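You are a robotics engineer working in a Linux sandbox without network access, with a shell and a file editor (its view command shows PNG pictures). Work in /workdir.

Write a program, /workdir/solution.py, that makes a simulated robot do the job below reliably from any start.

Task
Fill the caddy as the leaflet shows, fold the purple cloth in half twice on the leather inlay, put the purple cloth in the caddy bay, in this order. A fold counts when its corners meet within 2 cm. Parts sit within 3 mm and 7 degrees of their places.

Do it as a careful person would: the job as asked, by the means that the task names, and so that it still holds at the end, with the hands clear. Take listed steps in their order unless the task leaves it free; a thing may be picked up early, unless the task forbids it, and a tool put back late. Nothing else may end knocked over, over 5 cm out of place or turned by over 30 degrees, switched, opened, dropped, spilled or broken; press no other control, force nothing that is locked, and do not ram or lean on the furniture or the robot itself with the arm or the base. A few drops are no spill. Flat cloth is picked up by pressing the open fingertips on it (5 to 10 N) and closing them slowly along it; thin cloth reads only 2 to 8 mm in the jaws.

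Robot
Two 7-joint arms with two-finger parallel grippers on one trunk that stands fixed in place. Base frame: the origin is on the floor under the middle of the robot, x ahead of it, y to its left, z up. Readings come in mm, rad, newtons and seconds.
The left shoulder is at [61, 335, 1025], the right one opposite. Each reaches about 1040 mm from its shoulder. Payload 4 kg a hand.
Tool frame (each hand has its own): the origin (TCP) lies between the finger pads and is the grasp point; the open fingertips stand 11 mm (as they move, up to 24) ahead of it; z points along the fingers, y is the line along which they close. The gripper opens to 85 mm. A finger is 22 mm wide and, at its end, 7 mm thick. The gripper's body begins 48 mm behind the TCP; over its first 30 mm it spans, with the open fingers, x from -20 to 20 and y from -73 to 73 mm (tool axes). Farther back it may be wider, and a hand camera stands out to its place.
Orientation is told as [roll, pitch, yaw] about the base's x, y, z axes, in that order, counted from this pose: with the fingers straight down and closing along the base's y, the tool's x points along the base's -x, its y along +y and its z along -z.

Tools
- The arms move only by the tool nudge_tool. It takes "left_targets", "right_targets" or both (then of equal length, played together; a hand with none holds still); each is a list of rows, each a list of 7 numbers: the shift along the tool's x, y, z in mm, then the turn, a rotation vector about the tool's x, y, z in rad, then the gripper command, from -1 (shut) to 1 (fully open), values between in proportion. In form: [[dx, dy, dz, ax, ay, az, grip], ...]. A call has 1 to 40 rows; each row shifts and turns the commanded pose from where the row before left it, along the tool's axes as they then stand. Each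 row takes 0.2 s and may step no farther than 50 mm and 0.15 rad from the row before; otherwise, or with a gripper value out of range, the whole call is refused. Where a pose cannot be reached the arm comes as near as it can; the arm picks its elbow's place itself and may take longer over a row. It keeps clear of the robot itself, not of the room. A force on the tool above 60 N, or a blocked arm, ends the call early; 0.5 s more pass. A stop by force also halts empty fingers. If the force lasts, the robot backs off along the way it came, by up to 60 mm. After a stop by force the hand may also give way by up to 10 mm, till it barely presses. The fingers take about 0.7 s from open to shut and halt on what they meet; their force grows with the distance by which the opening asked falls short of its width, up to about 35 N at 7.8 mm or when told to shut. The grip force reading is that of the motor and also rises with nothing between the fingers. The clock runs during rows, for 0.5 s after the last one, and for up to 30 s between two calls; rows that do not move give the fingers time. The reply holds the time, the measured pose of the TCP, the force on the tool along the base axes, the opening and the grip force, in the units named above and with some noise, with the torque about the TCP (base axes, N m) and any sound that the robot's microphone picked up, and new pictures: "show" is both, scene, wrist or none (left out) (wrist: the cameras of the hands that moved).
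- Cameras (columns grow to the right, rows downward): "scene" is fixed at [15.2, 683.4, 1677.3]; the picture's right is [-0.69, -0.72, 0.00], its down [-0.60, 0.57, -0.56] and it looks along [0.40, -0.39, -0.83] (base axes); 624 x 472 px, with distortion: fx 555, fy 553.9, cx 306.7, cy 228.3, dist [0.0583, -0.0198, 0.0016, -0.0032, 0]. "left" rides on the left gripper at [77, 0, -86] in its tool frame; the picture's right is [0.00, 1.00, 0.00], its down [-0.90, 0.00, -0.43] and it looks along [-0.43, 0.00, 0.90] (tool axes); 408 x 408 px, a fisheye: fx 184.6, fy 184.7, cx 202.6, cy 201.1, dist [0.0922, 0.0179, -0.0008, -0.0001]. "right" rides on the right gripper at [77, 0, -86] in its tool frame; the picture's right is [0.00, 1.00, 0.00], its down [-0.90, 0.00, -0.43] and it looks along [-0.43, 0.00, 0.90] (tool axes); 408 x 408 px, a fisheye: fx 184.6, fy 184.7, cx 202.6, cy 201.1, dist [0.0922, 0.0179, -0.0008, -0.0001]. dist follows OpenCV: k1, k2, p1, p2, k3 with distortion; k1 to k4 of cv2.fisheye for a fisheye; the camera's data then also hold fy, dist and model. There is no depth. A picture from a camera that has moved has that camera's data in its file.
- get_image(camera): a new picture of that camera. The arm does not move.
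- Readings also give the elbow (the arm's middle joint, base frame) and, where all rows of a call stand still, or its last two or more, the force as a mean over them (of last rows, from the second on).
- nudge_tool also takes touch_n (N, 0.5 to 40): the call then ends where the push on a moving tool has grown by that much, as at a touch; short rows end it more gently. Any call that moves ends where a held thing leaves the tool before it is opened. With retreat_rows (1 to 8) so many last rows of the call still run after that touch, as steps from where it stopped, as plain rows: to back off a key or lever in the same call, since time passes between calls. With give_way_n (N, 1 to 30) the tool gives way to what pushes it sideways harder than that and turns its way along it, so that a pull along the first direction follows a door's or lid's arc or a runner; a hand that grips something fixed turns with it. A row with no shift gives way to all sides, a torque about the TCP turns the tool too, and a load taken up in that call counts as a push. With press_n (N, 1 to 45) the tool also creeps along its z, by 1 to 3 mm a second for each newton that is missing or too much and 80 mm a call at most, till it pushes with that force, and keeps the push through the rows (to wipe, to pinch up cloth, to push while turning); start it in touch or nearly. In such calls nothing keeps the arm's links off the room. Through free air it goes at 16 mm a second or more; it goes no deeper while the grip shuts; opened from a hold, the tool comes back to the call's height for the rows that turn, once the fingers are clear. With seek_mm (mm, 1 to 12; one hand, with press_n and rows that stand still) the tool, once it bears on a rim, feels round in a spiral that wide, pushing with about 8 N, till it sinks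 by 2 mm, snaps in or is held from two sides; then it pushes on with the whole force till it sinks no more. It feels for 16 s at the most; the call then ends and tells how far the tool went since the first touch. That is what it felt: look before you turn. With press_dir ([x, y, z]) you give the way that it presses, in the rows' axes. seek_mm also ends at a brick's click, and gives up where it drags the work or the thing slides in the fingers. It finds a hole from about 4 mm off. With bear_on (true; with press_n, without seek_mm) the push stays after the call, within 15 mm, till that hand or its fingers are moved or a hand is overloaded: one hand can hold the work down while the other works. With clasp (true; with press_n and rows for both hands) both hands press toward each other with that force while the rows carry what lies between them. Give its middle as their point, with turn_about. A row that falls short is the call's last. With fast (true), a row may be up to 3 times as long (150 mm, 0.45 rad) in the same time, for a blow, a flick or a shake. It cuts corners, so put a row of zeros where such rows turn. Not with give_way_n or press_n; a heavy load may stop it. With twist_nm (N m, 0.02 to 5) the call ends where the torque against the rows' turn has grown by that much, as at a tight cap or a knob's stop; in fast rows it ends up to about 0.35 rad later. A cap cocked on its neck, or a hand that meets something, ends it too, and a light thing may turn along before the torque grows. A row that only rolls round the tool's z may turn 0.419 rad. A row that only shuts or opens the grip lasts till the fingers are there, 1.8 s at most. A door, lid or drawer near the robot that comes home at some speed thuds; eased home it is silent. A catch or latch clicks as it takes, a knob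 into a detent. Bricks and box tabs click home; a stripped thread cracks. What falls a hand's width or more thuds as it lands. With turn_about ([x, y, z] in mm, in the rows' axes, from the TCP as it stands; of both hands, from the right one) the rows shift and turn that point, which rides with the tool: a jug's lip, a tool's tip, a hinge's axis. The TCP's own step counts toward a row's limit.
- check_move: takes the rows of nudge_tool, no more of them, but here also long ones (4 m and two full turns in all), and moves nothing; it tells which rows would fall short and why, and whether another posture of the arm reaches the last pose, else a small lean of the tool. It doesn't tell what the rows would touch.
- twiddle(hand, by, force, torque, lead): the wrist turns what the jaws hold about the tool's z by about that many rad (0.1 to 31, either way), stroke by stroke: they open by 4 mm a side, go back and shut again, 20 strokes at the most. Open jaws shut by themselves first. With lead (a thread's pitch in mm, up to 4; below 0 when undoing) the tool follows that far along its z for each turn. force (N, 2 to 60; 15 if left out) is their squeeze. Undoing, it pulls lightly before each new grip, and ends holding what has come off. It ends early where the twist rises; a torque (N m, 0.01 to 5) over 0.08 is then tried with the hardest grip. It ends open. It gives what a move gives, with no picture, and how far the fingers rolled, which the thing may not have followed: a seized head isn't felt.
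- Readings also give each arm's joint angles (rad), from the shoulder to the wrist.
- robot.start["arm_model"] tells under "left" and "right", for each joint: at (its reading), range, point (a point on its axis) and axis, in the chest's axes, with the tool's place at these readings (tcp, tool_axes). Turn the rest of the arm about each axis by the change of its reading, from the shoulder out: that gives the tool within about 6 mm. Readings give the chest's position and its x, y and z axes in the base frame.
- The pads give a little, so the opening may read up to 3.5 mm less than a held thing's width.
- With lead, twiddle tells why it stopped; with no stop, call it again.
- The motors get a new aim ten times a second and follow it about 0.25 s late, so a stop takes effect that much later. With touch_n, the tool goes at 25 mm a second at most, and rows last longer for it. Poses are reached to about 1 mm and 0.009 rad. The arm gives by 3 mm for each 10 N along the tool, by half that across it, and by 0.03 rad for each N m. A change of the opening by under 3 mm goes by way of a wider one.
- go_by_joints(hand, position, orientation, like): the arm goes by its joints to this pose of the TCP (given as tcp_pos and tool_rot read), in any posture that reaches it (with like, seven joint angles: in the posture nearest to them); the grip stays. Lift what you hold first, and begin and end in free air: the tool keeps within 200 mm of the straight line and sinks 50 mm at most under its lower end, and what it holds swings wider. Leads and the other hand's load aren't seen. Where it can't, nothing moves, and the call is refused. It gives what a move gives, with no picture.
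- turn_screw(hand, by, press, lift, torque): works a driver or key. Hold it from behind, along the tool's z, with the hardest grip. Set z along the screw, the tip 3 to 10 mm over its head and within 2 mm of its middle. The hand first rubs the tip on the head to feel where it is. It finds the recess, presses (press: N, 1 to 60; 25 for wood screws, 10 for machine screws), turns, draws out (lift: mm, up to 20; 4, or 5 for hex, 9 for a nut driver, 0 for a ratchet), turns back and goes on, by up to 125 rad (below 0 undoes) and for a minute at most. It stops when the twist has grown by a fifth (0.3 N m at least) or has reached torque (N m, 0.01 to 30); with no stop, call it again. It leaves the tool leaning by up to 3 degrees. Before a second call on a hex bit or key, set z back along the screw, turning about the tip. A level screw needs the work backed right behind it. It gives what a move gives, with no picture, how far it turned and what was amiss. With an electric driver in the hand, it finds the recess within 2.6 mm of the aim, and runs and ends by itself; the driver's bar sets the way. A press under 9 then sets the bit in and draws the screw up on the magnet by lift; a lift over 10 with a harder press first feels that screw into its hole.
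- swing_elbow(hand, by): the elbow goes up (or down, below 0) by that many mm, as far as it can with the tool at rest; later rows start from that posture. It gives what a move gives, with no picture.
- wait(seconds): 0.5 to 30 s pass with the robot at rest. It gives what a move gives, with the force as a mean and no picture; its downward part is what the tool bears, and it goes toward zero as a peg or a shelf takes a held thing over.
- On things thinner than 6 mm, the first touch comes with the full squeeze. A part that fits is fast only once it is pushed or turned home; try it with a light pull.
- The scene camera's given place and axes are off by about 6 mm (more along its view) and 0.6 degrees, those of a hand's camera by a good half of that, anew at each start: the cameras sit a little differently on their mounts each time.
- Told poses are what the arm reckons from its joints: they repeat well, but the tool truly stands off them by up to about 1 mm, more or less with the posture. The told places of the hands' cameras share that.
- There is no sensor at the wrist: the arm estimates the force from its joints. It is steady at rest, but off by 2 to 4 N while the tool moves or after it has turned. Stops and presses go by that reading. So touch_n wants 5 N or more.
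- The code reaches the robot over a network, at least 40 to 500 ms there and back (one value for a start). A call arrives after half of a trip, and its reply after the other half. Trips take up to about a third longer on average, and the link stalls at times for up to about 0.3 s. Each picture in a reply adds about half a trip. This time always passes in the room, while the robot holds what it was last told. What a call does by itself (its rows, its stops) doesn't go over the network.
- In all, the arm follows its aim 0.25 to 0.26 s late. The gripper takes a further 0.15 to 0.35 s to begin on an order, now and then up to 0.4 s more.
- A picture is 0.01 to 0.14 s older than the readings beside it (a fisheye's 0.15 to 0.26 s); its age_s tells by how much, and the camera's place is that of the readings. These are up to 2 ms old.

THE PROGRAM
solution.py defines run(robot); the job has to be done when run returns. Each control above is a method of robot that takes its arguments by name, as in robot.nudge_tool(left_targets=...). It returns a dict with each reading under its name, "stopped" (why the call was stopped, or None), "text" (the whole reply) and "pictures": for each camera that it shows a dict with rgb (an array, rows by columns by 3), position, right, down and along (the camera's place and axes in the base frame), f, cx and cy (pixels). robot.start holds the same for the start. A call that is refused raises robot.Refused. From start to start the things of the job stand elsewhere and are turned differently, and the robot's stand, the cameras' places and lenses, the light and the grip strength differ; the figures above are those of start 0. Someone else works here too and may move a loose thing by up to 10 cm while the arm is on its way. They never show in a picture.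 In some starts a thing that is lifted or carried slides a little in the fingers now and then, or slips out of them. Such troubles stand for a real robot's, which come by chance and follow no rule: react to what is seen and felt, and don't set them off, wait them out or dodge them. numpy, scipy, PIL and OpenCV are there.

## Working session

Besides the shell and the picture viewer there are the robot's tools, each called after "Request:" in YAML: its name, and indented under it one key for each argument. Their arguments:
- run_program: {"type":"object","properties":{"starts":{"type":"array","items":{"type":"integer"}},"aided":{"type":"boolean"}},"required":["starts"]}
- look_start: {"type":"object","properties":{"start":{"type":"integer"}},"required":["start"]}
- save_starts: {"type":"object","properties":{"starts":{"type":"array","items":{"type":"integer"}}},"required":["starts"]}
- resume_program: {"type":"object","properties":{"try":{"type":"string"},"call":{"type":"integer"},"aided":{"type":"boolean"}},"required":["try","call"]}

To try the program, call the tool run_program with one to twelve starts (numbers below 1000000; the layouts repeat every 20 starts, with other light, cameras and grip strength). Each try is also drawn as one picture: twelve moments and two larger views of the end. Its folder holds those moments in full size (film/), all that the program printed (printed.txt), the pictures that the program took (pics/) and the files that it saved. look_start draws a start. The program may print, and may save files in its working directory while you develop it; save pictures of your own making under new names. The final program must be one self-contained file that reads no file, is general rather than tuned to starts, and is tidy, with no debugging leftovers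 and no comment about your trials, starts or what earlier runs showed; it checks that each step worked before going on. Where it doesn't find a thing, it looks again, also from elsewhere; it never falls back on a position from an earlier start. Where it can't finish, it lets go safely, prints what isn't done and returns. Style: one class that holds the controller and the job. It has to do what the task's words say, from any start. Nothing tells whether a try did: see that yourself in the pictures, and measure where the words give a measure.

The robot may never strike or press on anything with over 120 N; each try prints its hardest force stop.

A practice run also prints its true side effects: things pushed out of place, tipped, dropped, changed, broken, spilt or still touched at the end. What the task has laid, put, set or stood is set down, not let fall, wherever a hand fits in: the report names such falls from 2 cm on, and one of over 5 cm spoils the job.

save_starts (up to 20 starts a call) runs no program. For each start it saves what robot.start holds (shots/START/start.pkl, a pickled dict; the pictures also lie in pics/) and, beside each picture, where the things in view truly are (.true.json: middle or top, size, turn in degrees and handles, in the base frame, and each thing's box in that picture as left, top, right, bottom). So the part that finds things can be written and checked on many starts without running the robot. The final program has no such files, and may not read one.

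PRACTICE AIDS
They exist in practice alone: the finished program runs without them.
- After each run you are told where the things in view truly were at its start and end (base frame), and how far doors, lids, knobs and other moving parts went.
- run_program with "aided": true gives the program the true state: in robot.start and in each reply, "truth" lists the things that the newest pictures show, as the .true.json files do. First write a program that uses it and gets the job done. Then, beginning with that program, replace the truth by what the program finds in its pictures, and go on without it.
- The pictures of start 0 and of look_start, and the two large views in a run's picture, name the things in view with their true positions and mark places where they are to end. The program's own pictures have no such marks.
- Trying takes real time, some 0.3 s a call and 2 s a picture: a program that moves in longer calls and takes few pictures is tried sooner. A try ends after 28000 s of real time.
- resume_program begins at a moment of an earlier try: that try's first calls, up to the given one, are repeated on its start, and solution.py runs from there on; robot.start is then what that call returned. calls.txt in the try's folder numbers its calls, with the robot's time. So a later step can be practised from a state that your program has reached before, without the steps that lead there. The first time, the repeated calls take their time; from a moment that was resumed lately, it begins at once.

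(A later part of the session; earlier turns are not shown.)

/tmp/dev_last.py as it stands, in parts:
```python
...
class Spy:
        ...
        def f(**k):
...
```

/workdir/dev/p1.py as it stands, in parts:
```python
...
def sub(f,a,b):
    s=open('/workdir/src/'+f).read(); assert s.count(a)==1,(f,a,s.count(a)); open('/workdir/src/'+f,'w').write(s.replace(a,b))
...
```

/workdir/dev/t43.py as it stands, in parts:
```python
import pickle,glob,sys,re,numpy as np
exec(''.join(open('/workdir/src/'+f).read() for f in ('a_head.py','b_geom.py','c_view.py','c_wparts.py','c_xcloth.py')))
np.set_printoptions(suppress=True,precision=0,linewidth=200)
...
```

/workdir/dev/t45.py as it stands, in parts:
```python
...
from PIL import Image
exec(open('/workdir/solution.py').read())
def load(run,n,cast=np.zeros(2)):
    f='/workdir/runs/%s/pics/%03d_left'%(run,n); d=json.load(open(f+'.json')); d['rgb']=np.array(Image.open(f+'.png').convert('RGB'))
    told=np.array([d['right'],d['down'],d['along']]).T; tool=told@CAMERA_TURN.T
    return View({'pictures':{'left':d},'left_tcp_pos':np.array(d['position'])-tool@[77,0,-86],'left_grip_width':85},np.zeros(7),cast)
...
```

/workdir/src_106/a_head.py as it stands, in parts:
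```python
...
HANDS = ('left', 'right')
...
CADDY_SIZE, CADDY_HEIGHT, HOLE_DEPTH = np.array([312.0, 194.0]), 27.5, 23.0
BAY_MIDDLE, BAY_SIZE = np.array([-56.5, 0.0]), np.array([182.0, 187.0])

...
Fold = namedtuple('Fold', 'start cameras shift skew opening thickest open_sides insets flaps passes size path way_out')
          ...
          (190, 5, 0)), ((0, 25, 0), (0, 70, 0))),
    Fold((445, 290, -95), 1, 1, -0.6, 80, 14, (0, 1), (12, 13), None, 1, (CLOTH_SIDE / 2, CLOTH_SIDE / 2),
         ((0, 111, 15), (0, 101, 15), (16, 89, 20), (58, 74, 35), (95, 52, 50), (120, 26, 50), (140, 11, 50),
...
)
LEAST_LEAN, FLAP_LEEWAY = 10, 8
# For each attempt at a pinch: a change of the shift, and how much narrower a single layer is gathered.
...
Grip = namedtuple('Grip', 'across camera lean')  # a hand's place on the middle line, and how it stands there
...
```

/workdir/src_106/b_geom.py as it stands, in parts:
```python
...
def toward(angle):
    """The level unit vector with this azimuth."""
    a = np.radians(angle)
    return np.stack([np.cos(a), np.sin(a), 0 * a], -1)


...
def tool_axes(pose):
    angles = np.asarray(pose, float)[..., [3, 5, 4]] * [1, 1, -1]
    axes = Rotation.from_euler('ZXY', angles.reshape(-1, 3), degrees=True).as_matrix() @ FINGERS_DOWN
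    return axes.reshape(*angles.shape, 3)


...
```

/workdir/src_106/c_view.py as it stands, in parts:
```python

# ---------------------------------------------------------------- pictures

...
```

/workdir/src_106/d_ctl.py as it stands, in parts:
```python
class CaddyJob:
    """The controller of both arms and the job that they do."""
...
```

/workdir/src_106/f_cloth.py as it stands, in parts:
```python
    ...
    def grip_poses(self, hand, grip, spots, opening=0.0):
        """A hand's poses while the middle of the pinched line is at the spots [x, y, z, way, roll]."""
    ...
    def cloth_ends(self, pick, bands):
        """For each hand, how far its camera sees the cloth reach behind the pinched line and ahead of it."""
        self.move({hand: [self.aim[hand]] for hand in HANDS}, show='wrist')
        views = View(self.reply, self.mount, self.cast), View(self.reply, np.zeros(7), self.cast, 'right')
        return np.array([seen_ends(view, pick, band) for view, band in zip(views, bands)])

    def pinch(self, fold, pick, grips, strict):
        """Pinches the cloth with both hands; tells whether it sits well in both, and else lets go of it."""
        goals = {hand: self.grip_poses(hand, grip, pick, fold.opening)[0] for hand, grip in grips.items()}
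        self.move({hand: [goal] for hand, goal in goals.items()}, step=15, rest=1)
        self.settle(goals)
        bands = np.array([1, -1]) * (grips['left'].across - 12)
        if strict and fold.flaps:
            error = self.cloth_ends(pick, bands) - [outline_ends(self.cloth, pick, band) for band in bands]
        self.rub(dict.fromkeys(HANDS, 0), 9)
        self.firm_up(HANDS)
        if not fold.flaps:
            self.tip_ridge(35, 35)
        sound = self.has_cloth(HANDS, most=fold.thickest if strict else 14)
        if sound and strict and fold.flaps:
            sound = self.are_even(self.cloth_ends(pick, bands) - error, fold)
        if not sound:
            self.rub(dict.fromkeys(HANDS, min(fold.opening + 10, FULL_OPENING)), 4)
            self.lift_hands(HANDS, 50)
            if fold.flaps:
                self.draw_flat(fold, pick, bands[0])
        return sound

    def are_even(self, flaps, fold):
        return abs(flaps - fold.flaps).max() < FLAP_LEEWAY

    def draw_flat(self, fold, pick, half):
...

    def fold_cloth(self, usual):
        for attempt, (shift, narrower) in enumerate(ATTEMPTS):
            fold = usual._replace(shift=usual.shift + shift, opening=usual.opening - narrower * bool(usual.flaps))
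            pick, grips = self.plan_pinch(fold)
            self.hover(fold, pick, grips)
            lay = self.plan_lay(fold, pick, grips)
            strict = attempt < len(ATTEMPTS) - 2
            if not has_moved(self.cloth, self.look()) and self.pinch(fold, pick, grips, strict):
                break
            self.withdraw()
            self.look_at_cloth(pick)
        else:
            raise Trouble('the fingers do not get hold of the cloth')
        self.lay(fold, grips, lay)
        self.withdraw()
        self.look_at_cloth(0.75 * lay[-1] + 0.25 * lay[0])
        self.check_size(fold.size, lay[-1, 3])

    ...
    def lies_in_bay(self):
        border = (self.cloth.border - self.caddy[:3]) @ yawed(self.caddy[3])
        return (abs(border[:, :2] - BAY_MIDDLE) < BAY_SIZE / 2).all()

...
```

```bash
cd /workdir; sed -n 1,175p src/d_ctl.py
```

```text
class CaddyJob:
    """The controller of both arms and the job that they do."""

    def __init__(self, robot):
        self.robot = robot
        self.reply = robot.start
        chest, chest_axes = np.array(self.reply['chest position']), np.array(self.reply['chest axes'])
        self.shoulder, self.aim, self.opening = {}, {}, {}
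        for hand in HANDS:
            model = robot.start['arm_model'][hand]
            self.shoulder[hand] = chest + np.array(model['point'][1]) @ chest_axes
            self.opening[hand] = FULL_OPENING
            spin = np.sign(np.dot(model['axis'][6], -np.array(model['tool_axes'][2])))
            heading = self.bearing(hand, self.reply[hand + '_tcp_pos'])
            heading += spin * np.degrees(self.reply[hand + '_joint angles'][6])
            self.aim[hand] = np.r_[0, 0, 0, heading, 0, 0]
            self.aim[hand] = self.pose(hand)
        self.mount, self.cast = np.zeros(7), np.zeros(2)
        self.inlay = self.caddy = self.leaflet = self.leaflet_points = self.held = self.cloth = None
        self.waiting = list(PARTS)  # the parts that are not in the caddy yet
        self.seen = {}  # where they were last seen

    # ------------------------------------------------------------ controller

    def bearing(self, hand, point):
        return azimuth(np.asarray(point, float)[:3] - self.shoulder[hand])

    def facing(self, hand, point, heading):
        """The heading, counted so that turning to it keeps the last joint off its end."""
        bearing = self.bearing(hand, point)
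        return bearing + wrap(heading - bearing)

    def pose(self, hand):
        axes = Rotation.from_euler('xyz', self.reply[hand + '_tool_rot']).as_matrix() @ yawed(180)
        heading, roll, dip = Rotation.from_matrix(axes).as_euler('ZXY', degrees=True)
        heading = self.aim[hand][3] + wrap(heading - self.aim[hand][3])
        return np.r_[self.reply[hand + '_tcp_pos'], heading, -dip, roll]

    def width(self, hand):
        return self.reply[hand + '_grip_width']

    def rows(self, paths, step, turn=0.14):
        """The rows that lead the hands together through their poses (each with or without an opening)."""
        rows = {hand: [] for hand in paths}
        at = {hand: np.r_[self.aim[hand], self.opening[hand]] for hand in paths}
        for goals in zip(*paths.values()):
            goals = {hand: np.r_[goal, at[hand][6]][:7] for hand, goal in zip(paths, goals)}
            count = max(max(norm(goals[h][:3] - at[h][:3]) / step,
                            np.radians(abs(goals[h][3:6] - at[h][3:6]).sum()) / turn) for h in paths)
            for hand, goal in goals.items():
                poses = np.linspace(at[hand], goal, max(1, int(np.ceil(count))) + 1)
                axes = tool_axes(poses)
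                shifts = np.einsum('ni,nij->nj', np.diff(poses[:, :3], axis=0), axes[:-1])
                turns = Rotation.from_matrix(axes[:-1].transpose(0, 2, 1) @ axes[1:]).as_rotvec()
                grip = float(np.clip(2 * goal[6] / FULL_OPENING - 1, -1, 1))
                rows[hand] += [[*map(float, s), *map(float, t), grip] for s, t in zip(shifts, turns)]
            at = goals
        return rows, at

    def move(self, paths, step=45.0, rest=0, **options):
        """Plays the paths; tells whether they were played to their end."""
        rows, ends = self.rows(paths, step)
        for hand in paths:
            rows[hand] += [[0.0] * 6 + rows[hand][-1][6:]] * rest
        for first in range(0, len(rows[hand]), 40):
            targets = {hand + '_targets': rows[hand][first:first + 40] for hand in paths}
            self.reply = self.robot.nudge_tool(**targets, **options)
            whole = not self.reply['stopped'] and 'out of reach' not in self.reply['text']
            if not whole:
                break
        for hand, end in ends.items():
            self.aim[hand], self.opening[hand] = end[:6], end[6]
            error = self.pose(hand) - end[:6]
            settled = whole and 'press_n' not in options and norm(error[:3]) < 3
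            self.aim[hand] = end[:6] + error * (0.5 if settled else 1.0)
        return whole

    def in_reach(self, paths):
        rows, _ = self.rows(paths, 150, 0.4)
        return 'short' not in self.robot.check_move(**{hand + '_targets': rows[hand] for hand in paths})['text']

    def go(self, hand, *poses, **options):
        """Leads a hand through free air."""
        if not self.move({hand: poses}, **options):
            raise Trouble(f"the {hand} hand did not get there: {self.reply['stopped'] or 'out of reach'}")

    def feel(self, hand, pose, force=8):
        """Leads a hand gently toward a pose; tells whether it touched something on the way."""
        return not self.move({hand: [pose]}, step=10, touch_n=force)

    def settle(self, goals, within=0.4):
        """Trims the hands until they read their goals."""
        for _ in range(3):
            if all(norm(self.pose(hand)[:3] - goal[:3]) < within for hand, goal in goals.items()):
                break
            self.move({hand: [goal] for hand, goal in goals.items()}, rest=1)

    def set_jaws(self, hands, opening, rest=3, **options):
        return self.move({hand: [np.r_[self.aim[hand], opening]] for hand in hands}, rest=rest, **options)

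    def awkwardness(self, hand, poses, opening, obstacles, room=20.0):
        """For each pose, a cost of the arm's strain and of a tight fit; 10 and more means that it won't do."""
        strain = np.maximum(arm_strain(self.shoulder[hand], poses),
                            1 + (wrist_of(poses)[:, 1] - self.inlay[1] - SIDE_ROOM) / 60)
        clearance = hand_clearance(poses, opening, obstacles)
        tightness = np.maximum(0, 1 - clearance / room)
        return strain + strain ** 2 + 2.5 * tightness + 10 * (strain > 1) + 10 * (clearance < 1)

    def lift_elbow(self, hand):
        """Swings an elbow that stands out sideways up again, to keep it off the walls."""
        sideways = unit(np.cross(UP, wrist_of(self.aim[hand]) - self.shoulder[hand]))
        if abs((self.reply[hand + '_elbow'] - self.shoulder[hand]) @ sideways) > 110:
            self.reply = self.robot.swing_elbow(hand=hand, by=250)

    def travel(self, hand, goal, step=45.0):
        """Leads a hand over the parts and round the leaflet to a pose."""
        start = self.aim[hand]
        first, last = (raised(pose, max(0, CLEAR_Z - 15 - pose[2])) for pose in (start, goal[:6]))
        middle = (first + last) / 2
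        if self.leaflet is not None:
            def cost(back):
                via = middle - [back, 0, 0, 0, 0, 0]
                poses = np.vstack([np.linspace(first, via, 8), np.linspace(via, last, 8)])
                return self.awkwardness(hand, poses, FULL_OPENING, self.leaflet_points, 50).mean() + abs(back) / 900
            middle[0] -= min((0, 50, 100, 160, 220, -60, -120), key=cost)
        if first[2] > start[2] + 5:
            self.go(hand, first, step=step)
        self.lift_elbow(hand)
        self.go(hand, np.r_[middle, goal[6:]], last, goal[:6], step=step)

    def ease_arm(self, hand, pose):
        """Takes a free hand to a pose in the open, or as near as it gets, and gives its arm an easy posture."""
        self.move({hand: [raised(self.aim[hand], max(0, CLEAR_Z + 80 - self.aim[hand][2]))]})
        with suppress(Trouble):
            self.travel(hand, pose)
        here = self.reply[hand + '_tcp_pos'], self.reply[hand + '_tool_rot']
        if abs(np.subtract(self.reply[hand + '_joint angles'], EASY_JOINTS))[[2, 4, 5]].max() > 0.6:
            with suppress(self.robot.Refused):
                self.reply = self.robot.go_by_joints(hand=hand, position=here[0], orientation=here[1], like=EASY_JOINTS)
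                self.aim[hand] = self.pose(hand)

    def look(self, pose=None):
        """What the left hand's camera sees, from a pose or from where it is."""
        if pose is not None:
            joints = self.reply['left_joint angles']
            if not self.held and (abs(joints[0]) > 2.0 or joints[5] < 0.2):
                self.ease_arm('left', HOME['left'])
            self.travel('left', np.asarray(pose, float))
        self.move({'left': [self.aim['left']]}, show='wrist')
        return View(self.reply, self.mount, self.cast)
```

```bash
cd /workdir; sed -n '/def survey/,/def scan/p' src/d_ctl.py src/e_parts.py | head -80; sed -n '/def obstacles/,/^$/p' src/d_ctl.py src/e_parts.py; sed -n 196,212p runs/106_start824/calls.txt; python3 -c "
import json;print(json.load(open('runs/106_start824/pics/225_right.json')))"; ls runs | grep -E "start(4|204|224|244|264|284|604|624|704|724|744|804|824|904|924)$"
```

```text
    def survey(self):
        """Finds the inlay, the leaflet and the caddy from high up, and calibrates the camera on the caddy."""
        self.move({hand: [raised(self.aim[hand], HOME[hand][2] - self.aim[hand][2])] for hand in HANDS})
        for hand in reversed(HANDS):
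            self.ease_arm(hand, HOME[hand])
        view, views = self.look([450, 170, 1060, -10, 25, 0]), []
        self.cast = np.median(view.tone[view.clear > 0, :2], 0) - ROOM_HUE
        for stations in (((450, 170), (420, -90), (450, 430)), ((380, 480), (560, 400), (580, 150), (520, -60))):
            views += [self.look([x, y, 1060, self.bearing('left', [x, y, 0]) / 2, 25, 0]) for x, y in stations]
            found = [find_inlay(views), find_leaflet(views),
                     find_caddy(views, PARTS, WORK_MIDDLE, WORK_HALF, np.arange(0, 360, 3.0))]
            if min(score for _, score in found) > 0.35:
                break
        else:
            raise Trouble('the inlay, the leaflet or the caddy is not in sight')
        self.inlay, self.leaflet, self.caddy = (spot for spot, _ in found)
        self.leaflet_points = leaflet_points(self.leaflet)
        holes = placed(self.caddy, [96, 0, 0])
        views += [self.look(camera_over(holes + [0, aside, 0], CLEAR_Z, [heading, tilt, 0]))
                  for aside, heading, tilt in ((-30, -70, 0), (0, 0, 10), (30, 70, 0))]
        self.find_holes(views[-2])
        for _ in range(2):
            self.caddy, self.mount, _ = fit_caddy(views[-3:] + views[:3:2], self.caddy, PARTS, self.mount)
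        for view in views:
            view.remount(self.mount)
        self.inlay, self.leaflet = find_inlay(views)[0], find_leaflet(views[:-3])[0]
        self.leaflet_points = leaflet_points(self.leaflet)

    def find_holes(self, view):
        """Finds the caddy anew, near where it was, and fits it to its free holes."""
        for back in (0, 60, 120):
            if back:
                view = self.look(camera_over(placed(self.caddy, [90 - back, 0, 0]), CLEAR_Z + back, [0, 15, 0]))
            spot, score = find_caddy([view], self.waiting, self.caddy, 130, self.caddy[3] + np.arange(-45, 46, 2.0))
            if score > 0.25:
                self.caddy = spot
                if self.waiting:
                    self.caddy = fit_caddy([view], spot, self.waiting)[0]
                return
        raise Trouble('the caddy is not in sight')

    def hole(self, part):
        return placed(self.caddy, [*part.hole[:2], 0])

    def on_table(self, points):
        """Which points lie where a loose part may be: on the table or in the bay, and not under the leaflet."""
        on_leaflet, on_caddy = ((points - spot[:3]) @ yawed(spot[3]) for spot in (self.leaflet, self.caddy))
        return ((points[..., 0] > self.inlay[0] - INLAY_SIDE / 2 - 35)
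                & ((on_leaflet[..., 0] < -5) | (abs(on_leaflet[..., 1]) > LEAFLET_WIDTH / 2))
                & ((abs(on_caddy[..., :2]) > CADDY_SIZE / 2 + 6).any(-1)
                   | (abs(on_caddy[..., :2] - BAY_MIDDLE) < BAY_SIZE / 2 - 7).all(-1)))

    def search(self, views, parts, grid):
        """Notes where the parts are, standing or else lying, so that no two share a place."""
        for part in parts:
            self.seen.pop(part, None)
        for lying in (False, True):
            missing = [part for part in parts if part not in self.seen or self.seen[part].score < 0.4]
            allowed = self.on_table(grid)
            for other in set(self.seen) - set(missing):
                allowed &= norm((grid - middle_of(other, self.seen[other]))[..., :2]) > other.width / 2 + 5
            found = [(part, self.seen.pop(part)) for part in missing if part in self.seen]
            found += [(part, sighting) for part in missing for sighting in sightings(views, part, grid, allowed, lying)]
            for part, sighting in sorted(found, key=lambda pair: -pair[1].score):
                taken = any(norm((middle_of(other, there) - middle_of(part, sighting))[:2]) < 22
                            for other, there in self.seen.items())
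                if sighting.score > 0.17 and part not in self.seen and not taken:
                    self.seen[part] = sighting

    def scan(self, thorough=False):
    def obstacles(self, but):
        """Points on the leaflet and on all the parts but one."""
        loose = [hull_points(part, seen.foot, seen.axis) for part, seen in self.seen.items() if part != but]
        stowed = [hull_points(part, self.hole(part) - HOLE_DEPTH * UP) for part in PARTS if part not in self.waiting]
        return np.vstack([self.leaflet_points, *loose, *stowed])

196 457.8 s nudge_tool
197 459.0 s nudge_tool
198 463.0 s nudge_tool
199 466.7 s go_by_joints
200 470.2 s nudge_tool
201 471.4 s nudge_tool
202 473.2 s nudge_tool
203 474.5 s nudge_tool
204 477.9 s nudge_tool
205 482.0 s nudge_tool
206 484.3 s swing_elbow
207 486.5 s nudge_tool
208 488.2 s nudge_tool
209 488.8 s check_move
210 490.1 s nudge_tool
211 492.3 s nudge_tool
212 493.7 s nudge_tool
{'position': [555.7, 145.0, 866.8], 'right': [0.9643, 0.2647, -0.0004], 'down': [0.2553, -0.9295, 0.2661], 'along': [0.0701, -0.2568, -0.9639], 'f': 184.6, 'cx': 202.6, 'cy': 201.1, 'fy': 184.7, 'dist': [0.0922, 0.0179, -0.0008, -0.0001], 'model': 'fisheye', 'age_s': 0.225}
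027_start4
046_start204
051_start204
081_start224
087_start264
094_start604
096_start624
097_start704
098_start624
099_start624
100_start624
101_start724
105_start804
106_start824
```

```bash
cd /workdir; cat > solution.py <<'E'
import numpy as np
from scipy.spatial.transform import Rotation
H=('left','right'); G=2*44/85-1
np.set_printoptions(suppress=True,precision=2,linewidth=200)
def ax(r,h): return Rotation.from_euler('xyz',r[h+'_tool_rot']).as_matrix()@np.diag([-1.,1,-1])
def show(tag,r,r0=None):
    s=tag.ljust(12)
    for h in H:
        A=ax(r,h); t=np.array(r[h+'_torque']); f=np.array(r[h+'_contact_force'])
        if r0: t=t-r0[h+'_torque']; f=f-r0[h+'_contact_force']
        s+=' | %s z %.1f slope %.4f F %s T %s'%(h[0],r[h+'_tcp_pos'][2],A[2,1],(f@A).round(1),(t@A).round(2))
    print(s)
def run(robot):
    def mv(rows,**k): return robot.nudge_tool(left_targets=rows,right_targets=rows,**k)
    Z=[0,0,0,0,0,0,G]
    r=mv([Z]*3); show('start',r); print(r['text'][:900])
    for d in (0,0.008,0.008,-0.024,-0.008,0.016):
        r0=mv([[0,0,0,d,0,0,G]]+[Z]*3); show('free %.3f'%d,r0)
        r=mv([Z]*8,press_n=9); show(' press9',r,r0)
        r=mv([Z]*3,press_n=9); show(' again',r,r0)
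        if d==0:
            r=mv([Z]*5,press_n=20); show(' press20',r,r0)
        mv([[0,0,-6,0,0,0,G]])
E
```

```text
(no output)
```

Request:
resume_program:
  try: "106_start824"
  call: 215

```text
start 824: the program ran to its end; ended at 546 s after 26 calls; force stops 0; side effects: care cloth is still touched; picture: runs/107_start824/film.png
truly, at the start (base frame, mm): silver dip jar middle [395.0, 97.0, 765.0], turned 8.0 degrees; polish bottle middle [562.0, -178.0, 780.0], turned -68.0 degrees; rinse bottle middle [558.0, 100.0, 778.0], turned 171.0 degrees; rouge stick middle [392.0, 12.0, 773.0], turned -128.0 degrees; swab tube middle [639.0, 164.0, 773.0], turned -56.0 degrees; wax stick middle [427.0, -41.0, 774.0], turned -136.0 degrees; dusting brush middle [484.0, 7.0, 780.0], turned -77.0 degrees; purple cloth middle [546.0, 206.0, 740.0], its own corners [[385.0, 292.0, 741.0], [456.0, 53.0, 741.0], [698.0, 123.0, 741.0], [627.0, 361.0, 742.0]], 100% lying open; leather inlay top [520.0, 230.0, 740.0], turned -90.0 degrees; caddy bay top [458.0, 520.0, 745.0], turned -90.0 degrees; grey goods tray middle [492.0, -39.0, 745.0], turned -90.0 degrees; caddy middle [515.0, 520.0, 754.0], turned -90.0 degrees
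truly, at the end (base frame, mm): silver dip jar middle [639.0, 580.0, 770.0], turned 6.0 degrees; polish bottle middle [641.0, 518.0, 785.0], turned -126.0 degrees; rinse bottle middle [641.0, 458.0, 782.0], turned 178.0 degrees; rouge stick middle [581.0, 585.0, 774.0], turned -119.0 degrees; swab tube middle [581.0, 538.0, 777.0], turned -108.0 degrees; wax stick middle [581.0, 493.0, 775.0], turned -149.0 degrees; dusting brush middle [580.0, 451.0, 781.0], turned 4.0 degrees; purple cloth middle [505.0, 196.0, 741.0], its own corners [[337.0, 266.0, 741.0], [437.0, 37.0, 741.0], [665.0, 129.0, 741.0], [565.0, 357.0, 742.0]], 100% lying open; leather inlay top [520.0, 230.0, 740.0], turned -90.0 degrees; caddy bay top [458.0, 520.0, 745.0], turned -90.0 degrees; grey goods tray middle [492.0, -38.0, 745.0], turned -90.0 degrees; caddy middle [515.0, 520.0, 754.0], turned -90.0 degrees; silver care set leaflet middle [839.0, 195.0, 873.0], turned -84.0 degrees
 [ 0.19 -0.36 -0.06]
 again       | l z 764.1 slope 0.0069 F [ 0.7  3.2 -9.6] T [ 0.04 -0.25 -0.12] | r z 763.7 slope -0.0000 F [ 1.2 -1.5 -9.5] T [ 0.21 -0.37 -0.05]
 press20     | l z 763.9 slope 0.0069 F [ -0.7   4.7 -20.6] T [-0.16 -0.1   0.  ] | r z 763.2 slope -0.0000 F [  0.5  -2.8 -20.3] T [ 0.62 -0.31  0.05]
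free 0.008   | l z 764.6 slope 0.0020 F [2.  1.3 0.5] T [ 0.12 -0.34  0.02] | r z 763.9 slope -0.0069 F [-0.6  0.7 -0.7] T [ 0.32 -0.13  0.54]
 press9      | l z 764.2 slope 0.0049 F [  0.1   0.6 -10. ] T [-0.23  0.09  0.02] | r z 763.8 slope -0.0049 F [ 0.1 -1.  -8.3] T [0.15 0.02 0.07]
 again       | l z 764.3 slope 0.0049 F [ 0.2  0.5 -8.5] T [-0.17  0.03 -0.01] | r z 763.8 slope -0.0049 F [-0.2 -0.8 -9.1] T [0.17 0.05 0.03]
free 0.008   | l z 766.7 slope -0.0118 F [ 1.3 -0.6  0.2] T [-0.11 -0.22  0.01] | r z 764.0 slope -0.0049 F [-0.7  1.5 -2.7] T [0.6  0.08 0.36]
 press9      | l z 764.5 slope -0.0069 F [-0.6 -0.  -9.2] T [-0.52 -0.08  0.06] | r z 763.8 slope -0.0089 F [-0.4  0.  -5.9] T [-0.06  0.1   0.08]
 again       | l z 764.5 slope -0.0069 F [-1.1 -0.4 -8.8] T [-0.53 -0.01  0.08] | r z 763.8 slope -0.0089 F [-0.7 -0.4 -5.6] T [-0.19  0.22 -0.03]
free -0.024  | l z 765.6 slope 0.0138 F [ 0.7 -0.1 -0.3] T [-0.09 -0.1   0.02] | r z 765.1 slope 0.0158 F [-0.4  2.   1.3] T [ 0.32 -0.03  0.42]
 press9      | l z 764.3 slope 0.0138 F [ 1.2  0.7 -9.1] T [-0.22 -0.33  0.04] | r z 764.5 slope 0.0138 F [-0.2 -1.4 -9.6] T [ 0.25 -0.01  0.  ]
 again       | l z 764.3 slope 0.0138 F [ 1.2  0.7 -9.2] T [-0.23 -0.33  0.03] | r z 764.5 slope 0.0138 F [ -0.4  -1.3 -10.7] T [ 0.31 -0.12 -0.09]
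free -0.008  | l z 766.6 slope 0.0207 F [ 1.  -0.4  0.7] T [-0.16 -0.2   0.06] | r z 764.7 slope 0.0158 F [-0.1  2.3 -2.6] T [ 0.44 -0.03  0.52]
 press9      | l z 764.1 slope 0.0187 F [ 2.2  1.8 -9.4] T [ 0.08 -0.   -0.2 ] | r z 764.3 slope 0.0138 F [-1.  -1.8 -6.1] T [-0.05 -0.01 -0.08]
 again       | l z 764.1 slope 0.0187 F [ 2.   1.5 -9.7] T [ 0.08  0.03 -0.19] | r z 764.3 slope 0.0138 F [-1.2 -1.8 -6. ] T [-0.06 -0.01 -0.06]
free 0.016   | l z 766.8 slope 0.0089 F [2.3 0.  1.8] T [-0.12 -0.24  0.05] | r z 764.4 slope 0.0030 F [-0.2  1.1 -2.3] T [ 0.31 -0.03  0.5 ]
 press9      | l z 764.2 slope 0.0118 F [ -2.1   0.2 -10.3] T [-0.17  0.15 -0.04] | r z 764.1 slope 0.0010 F [-0.  -0.2 -6.9] T [ 0.36 -0.    0.02]
 again       | l z 764.1 slope 0.0118 F [ -1.9   0.4 -12. ] T [-0.22  0.13 -0.06] | r z 764.2 slope 0.0010 F [-0.1 -0.1 -7.1] T [ 0.38  0.02 -0.06]
```

```bash
cd /workdir; cp final_106.py solution.py; head -c 2600 runs/107_start824/printed.txt
```

```text
start        | l z 767.5 slope 0.0030 F [ 0.7 -0.8  0.5] T [-0.04 -0.07  0.1 ] | r z 767.9 slope 0.0020 F [-1.7  2.2  0.8] T [0.46 0.05 0.4 ]
t: 499.6
left_tcp_pos: [456.1, 302.8, 767.5]
left_tool_rot: [0.003, 0.167, 1.934]
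left_contact_force: [1.0, -0.5, -0.4]
left_mean force: [1.05, -0.56, -0.53]
left_torque: [0.06, 0.05, -0.11]
left_grip_width: 43.9
left_finger_force: 0.1
left_joint angles: [-0.295, 0.681, -0.328, 2.073, 0.119, 0.367, 1.14]
left_elbow: [310.0, 411.8, 1353.1]
right_tcp_pos: [539.4, 80.9, 767.9]
right_tool_rot: [0.002, 0.176, -1.208]
right_contact_force: [2.6, -0.6, -1.1]
right_mean force: [2.41, -0.59, -1.07]
right_torque: [-0.14, 0.51, -0.31]
right_grip_width: 43.5
right_finger_force: 0.0
right_joint angles: [0.473, 1.037, -0.326, 1.155, 0.136, 0.927, 1.218]
right_elbow: [383.9, -170.0, 1241.0]
left joints allow a turn about the tool's z of: [2.967, -5.411]
right joints allow a turn about the tool's z of: [4.887, -2.269]
chest position: [0.1, 0.1, 1024.8]
chest axes: [[1.0, 0.0, 0.0], [0.0, 1.0, 0.0], [0.0,
free 0.000   | l z 767.5 slope 0.0030 F [ 0.6 -0.8  0.7] T [-0.04 -0.03  0.1 ] | r z 767.9 slope 0.0020 F [-1.6  2.   0.6] T [0.44 0.05 0.4 ]
 press9      | l z 764.1 slope 0.0069 F [ 0.6  3.  -9.6] T [ 0.03 -0.24 -0.11] | r z 763.7 slope -0.0000 F [ 1.1 -1.5 -9.7] T [ 0.19 -0.36 -0.06]
 again       | l z 764.1 slope 0.0069 F [ 0.7  3.2 -9.6] T [ 0.04 -0.25 -0.12] | r z 763.7 slope -0.0000 F [ 1.2 -1.5 -9.5] T [ 0.21 -0.37 -0.05]
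 press20     | l z 763.9 slope 0.0069 F [ -0.7   4.7 -20.6] T [-0.16 -0.1   0.  ] | r z 763.2 slope -0.0000 F [  0.5  -2.8 -20.3] T [ 0.62 -0.31  0.05]
free 0.008   | l z 764.6 slope 0.0020 F [2.  1.3 0.5] T [ 0.12 -0.34  0.02] | r z 763.9 slope -0.0069 F [-0.6  0.7 -0.7] T [ 0.32 -0.13  0.54]
 press9      | l z 764.2 slope 0.0049 F [  0.1   0.6 -10. ] T [-0.23  0.09  0.02] | r z 763.8 slope -0.0049 F [ 0.1 -1.  -8.3] T [0.15 0.02 0.07]
 again       | l z 764.3 slope 0.0049 F [ 0.2  0.5 -8.5] T [-0.17  0.03 -0.01] | r z 763.8 slope -0.0049 F [-0.2 -0.8 -9.1] T [0.17 0.05 0.03]
free 0.008   | l z 766.7 slope -0.0118 F [ 1.3 -0.6  0.2] T [-0.11 -0.22  0.01] | r z 764.0 slope -0.0049 F [-0.7  1.5 -2.7] T [0.6  0.08 0.36]
 press9      | l z 764.5 slope -0.0069 F [-0.6 -0.  -9.2] T [-0.52 -0.08  0.06] | r z 763.8 slope -0.0089 F [-0.4  0.  -5.9] T [-0.06  0.1   0.08]
 again       | l z 764.5 slope -0.0069 F [-1.1 -0.4 -8.8] T [-0.53 -0.01  0.08] | r z 763.8 slope -0.0089 F [-0.7 -0.4 -5.6] T [-0.19  0.22 -0.03]
free -0.024  | l z 765.6 slope 0.0138 F [ 0.7 -0.1 -0.3] T [-0.09 -0.1   0.02] | r z 765.1 slope 0.01
```

```bash
cd /workdir; python3 - <<'E'
exec(open('/workdir/dev/p1.py').read())
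sub('f_cloth.py','''        goals = {hand: self.grip_poses(hand, grip, pick, fold.opening)[0] for hand, grip in grips.items()}
''','''        goals = {hand: self.grip_poses(hand, grips[hand], pick + [0, 0, 0, 0, cant], fold.opening)[0]
                 for hand, cant in zip(HANDS, self.cants)}
''')
sub('f_cloth.py','''        if sound and strict and fold.flaps:
            sound = self.are_even(self.cloth_ends(pick, bands) - error, fold)
''','''        if strict and fold.flaps:
            sound &= self.are_even(self.cloth_ends(pick, bands) - error - fold.flaps)
''')
sub('f_cloth.py','''    def are_even(self, flaps, fold):
        return abs(flaps - fold.flaps).max() < FLAP_LEEWAY
''','''    def are_even(self, surplus):
        """Whether the flaps are as long as they should be; notes a cant toward a finger that left its flap lying."""
        lag = surplus[:, 1] - surplus[:, 0]
        self.cants += CANT_STEP * np.sign(lag) * (abs(lag) > FLAP_LEEWAY)
        return abs(surplus).max() < FLAP_LEEWAY
''')
sub('f_cloth.py','''    def fold_cloth(self, usual):
''','''    def fold_cloth(self, usual):
        self.cants = np.zeros(2)
''')
sub('d_ctl.py','''        self.seen = {}  # where they were last seen
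''','''        self.seen = {}  # where they were last seen
        self.cants = np.zeros(2)  # for each hand, the roll with which both fingertips bear on the cloth
''')
sub('a_head.py','LEAST_LEAN, FLAP_LEEWAY = 10, 8','LEAST_LEAN, FLAP_LEEWAY, CANT_STEP = 10, 8, 0.8')
sub('a_head.py','Fold((445, 290, -95), 1, 1, -0.6,','Fold((445, 290, -95), 1, -1, -0.6,')
sub('f_cloth.py','''        return (abs(border[:, :2] - BAY_MIDDLE) < BAY_SIZE / 2).all()''','''        return (abs(border[:, :2] - BAY_MIDDLE) < BAY_SIZE / 2 + BAY_WALL).all()''')
sub('a_head.py','''BAY_MIDDLE, BAY_SIZE = np.array([-56.5, 0.0]), np.array([182.0, 187.0])''','''BAY_MIDDLE, BAY_SIZE, BAY_WALL = np.array([-56.5, 0.0]), np.array([182.0, 187.0]), 3.5''')
E
./mk.sh; python3 - <<'E'
import numpy as np, json
exec(open('/workdir/solution.py').read())
j=CaddyJob.__new__(CaddyJob); j.shoulder={'left':np.array([61,335,1025.]),'right':np.array([61,-335,1025.])}
pick=np.array([500,200,744,20,0.])
for h,s in zip(HANDS,(1,-1)):
    p=j.grip_poses(h,Grip(s*117,-1,10),pick+[0,0,0,0,1.],44)[0]; y=tool_axes(p)[:,1]; y=y*np.sign(y@toward(20))
    print(h,p.round(1),'z of the ahead finger',(25*y[2]).round(2))
# flaps of 824 from its pictures
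from PIL import Image
def rep(n):
    r={'pictures':{}}
    for h in HANDS:
        d=json.load(open(f'/workdir/runs/106_start824/pics/{n}_{h}.json')); d['rgb']=np.array(Image.open(f'/workdir/runs/106_start824/pics/{n}_{h}.png').convert('RGB')); r['pictures'][h]=d
    return r
import inspect
print(open('/workdir/src/c_view.py').read()[:1500])
E
```

```text
left [459.  313.6 767.7 -70.   10.   -1. ] z of the ahead finger -0.44
right [541.7  86.6 767.7 110.   10.    1. ] z of the ahead finger -0.44


# ---------------------------------------------------------------- pictures

class View:
    """A picture of a hand's camera, corrected by its mount (a shift, a turn, a zoom) and its colour cast."""

    def __init__(self, reply, mount, cast, hand='left'):
        picture = reply['pictures'][hand]
        self.rgb = cv2.GaussianBlur(np.asarray(picture['rgb'], np.float32), (0, 0), 0.6)
        self.told_focal = np.array([picture['f'], picture['fy']])
        self.centre = np.array([picture['cx'], picture['cy']])
        self.lens = np.r_[picture['dist'][3::-1], 1.0]
        self.told = np.array([picture['right'], picture['down'], picture['along']]).T
        self.tcp, self.tool = np.array(reply[hand + '_tcp_pos']), self.told @ CAMERA_TURN.T
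        self.remount(mount)
        self.clear = self.clear_part(reply[hand + '_grip_width'])
        self.neutral = np.float32([*cast, np.log(np.percentile(self.rgb[self.clear > 0].mean(-1), 70) + 8)])
        self.tone = self.tone_of(self.rgb)

    def remount(self, mount):
        self.place = self.tcp + self.tool @ (CAMERA_PLACE + mount[:3])
        self.axes = self.told @ Rotation.from_rotvec(mount[3:6], degrees=True).as_matrix()
        self.focal = self.told_focal * (1 + mount[6])

    def project(self, points):
        q = (points - self.place) @ self.axes
        aside = norm(q[..., :2]) + 1e-9
        angle = np.arctan2(aside, q[..., 2])
        return q[..., :2] * (angle * np.polyval(self.lens, angle ** 2) / aside)[..., None] *
```

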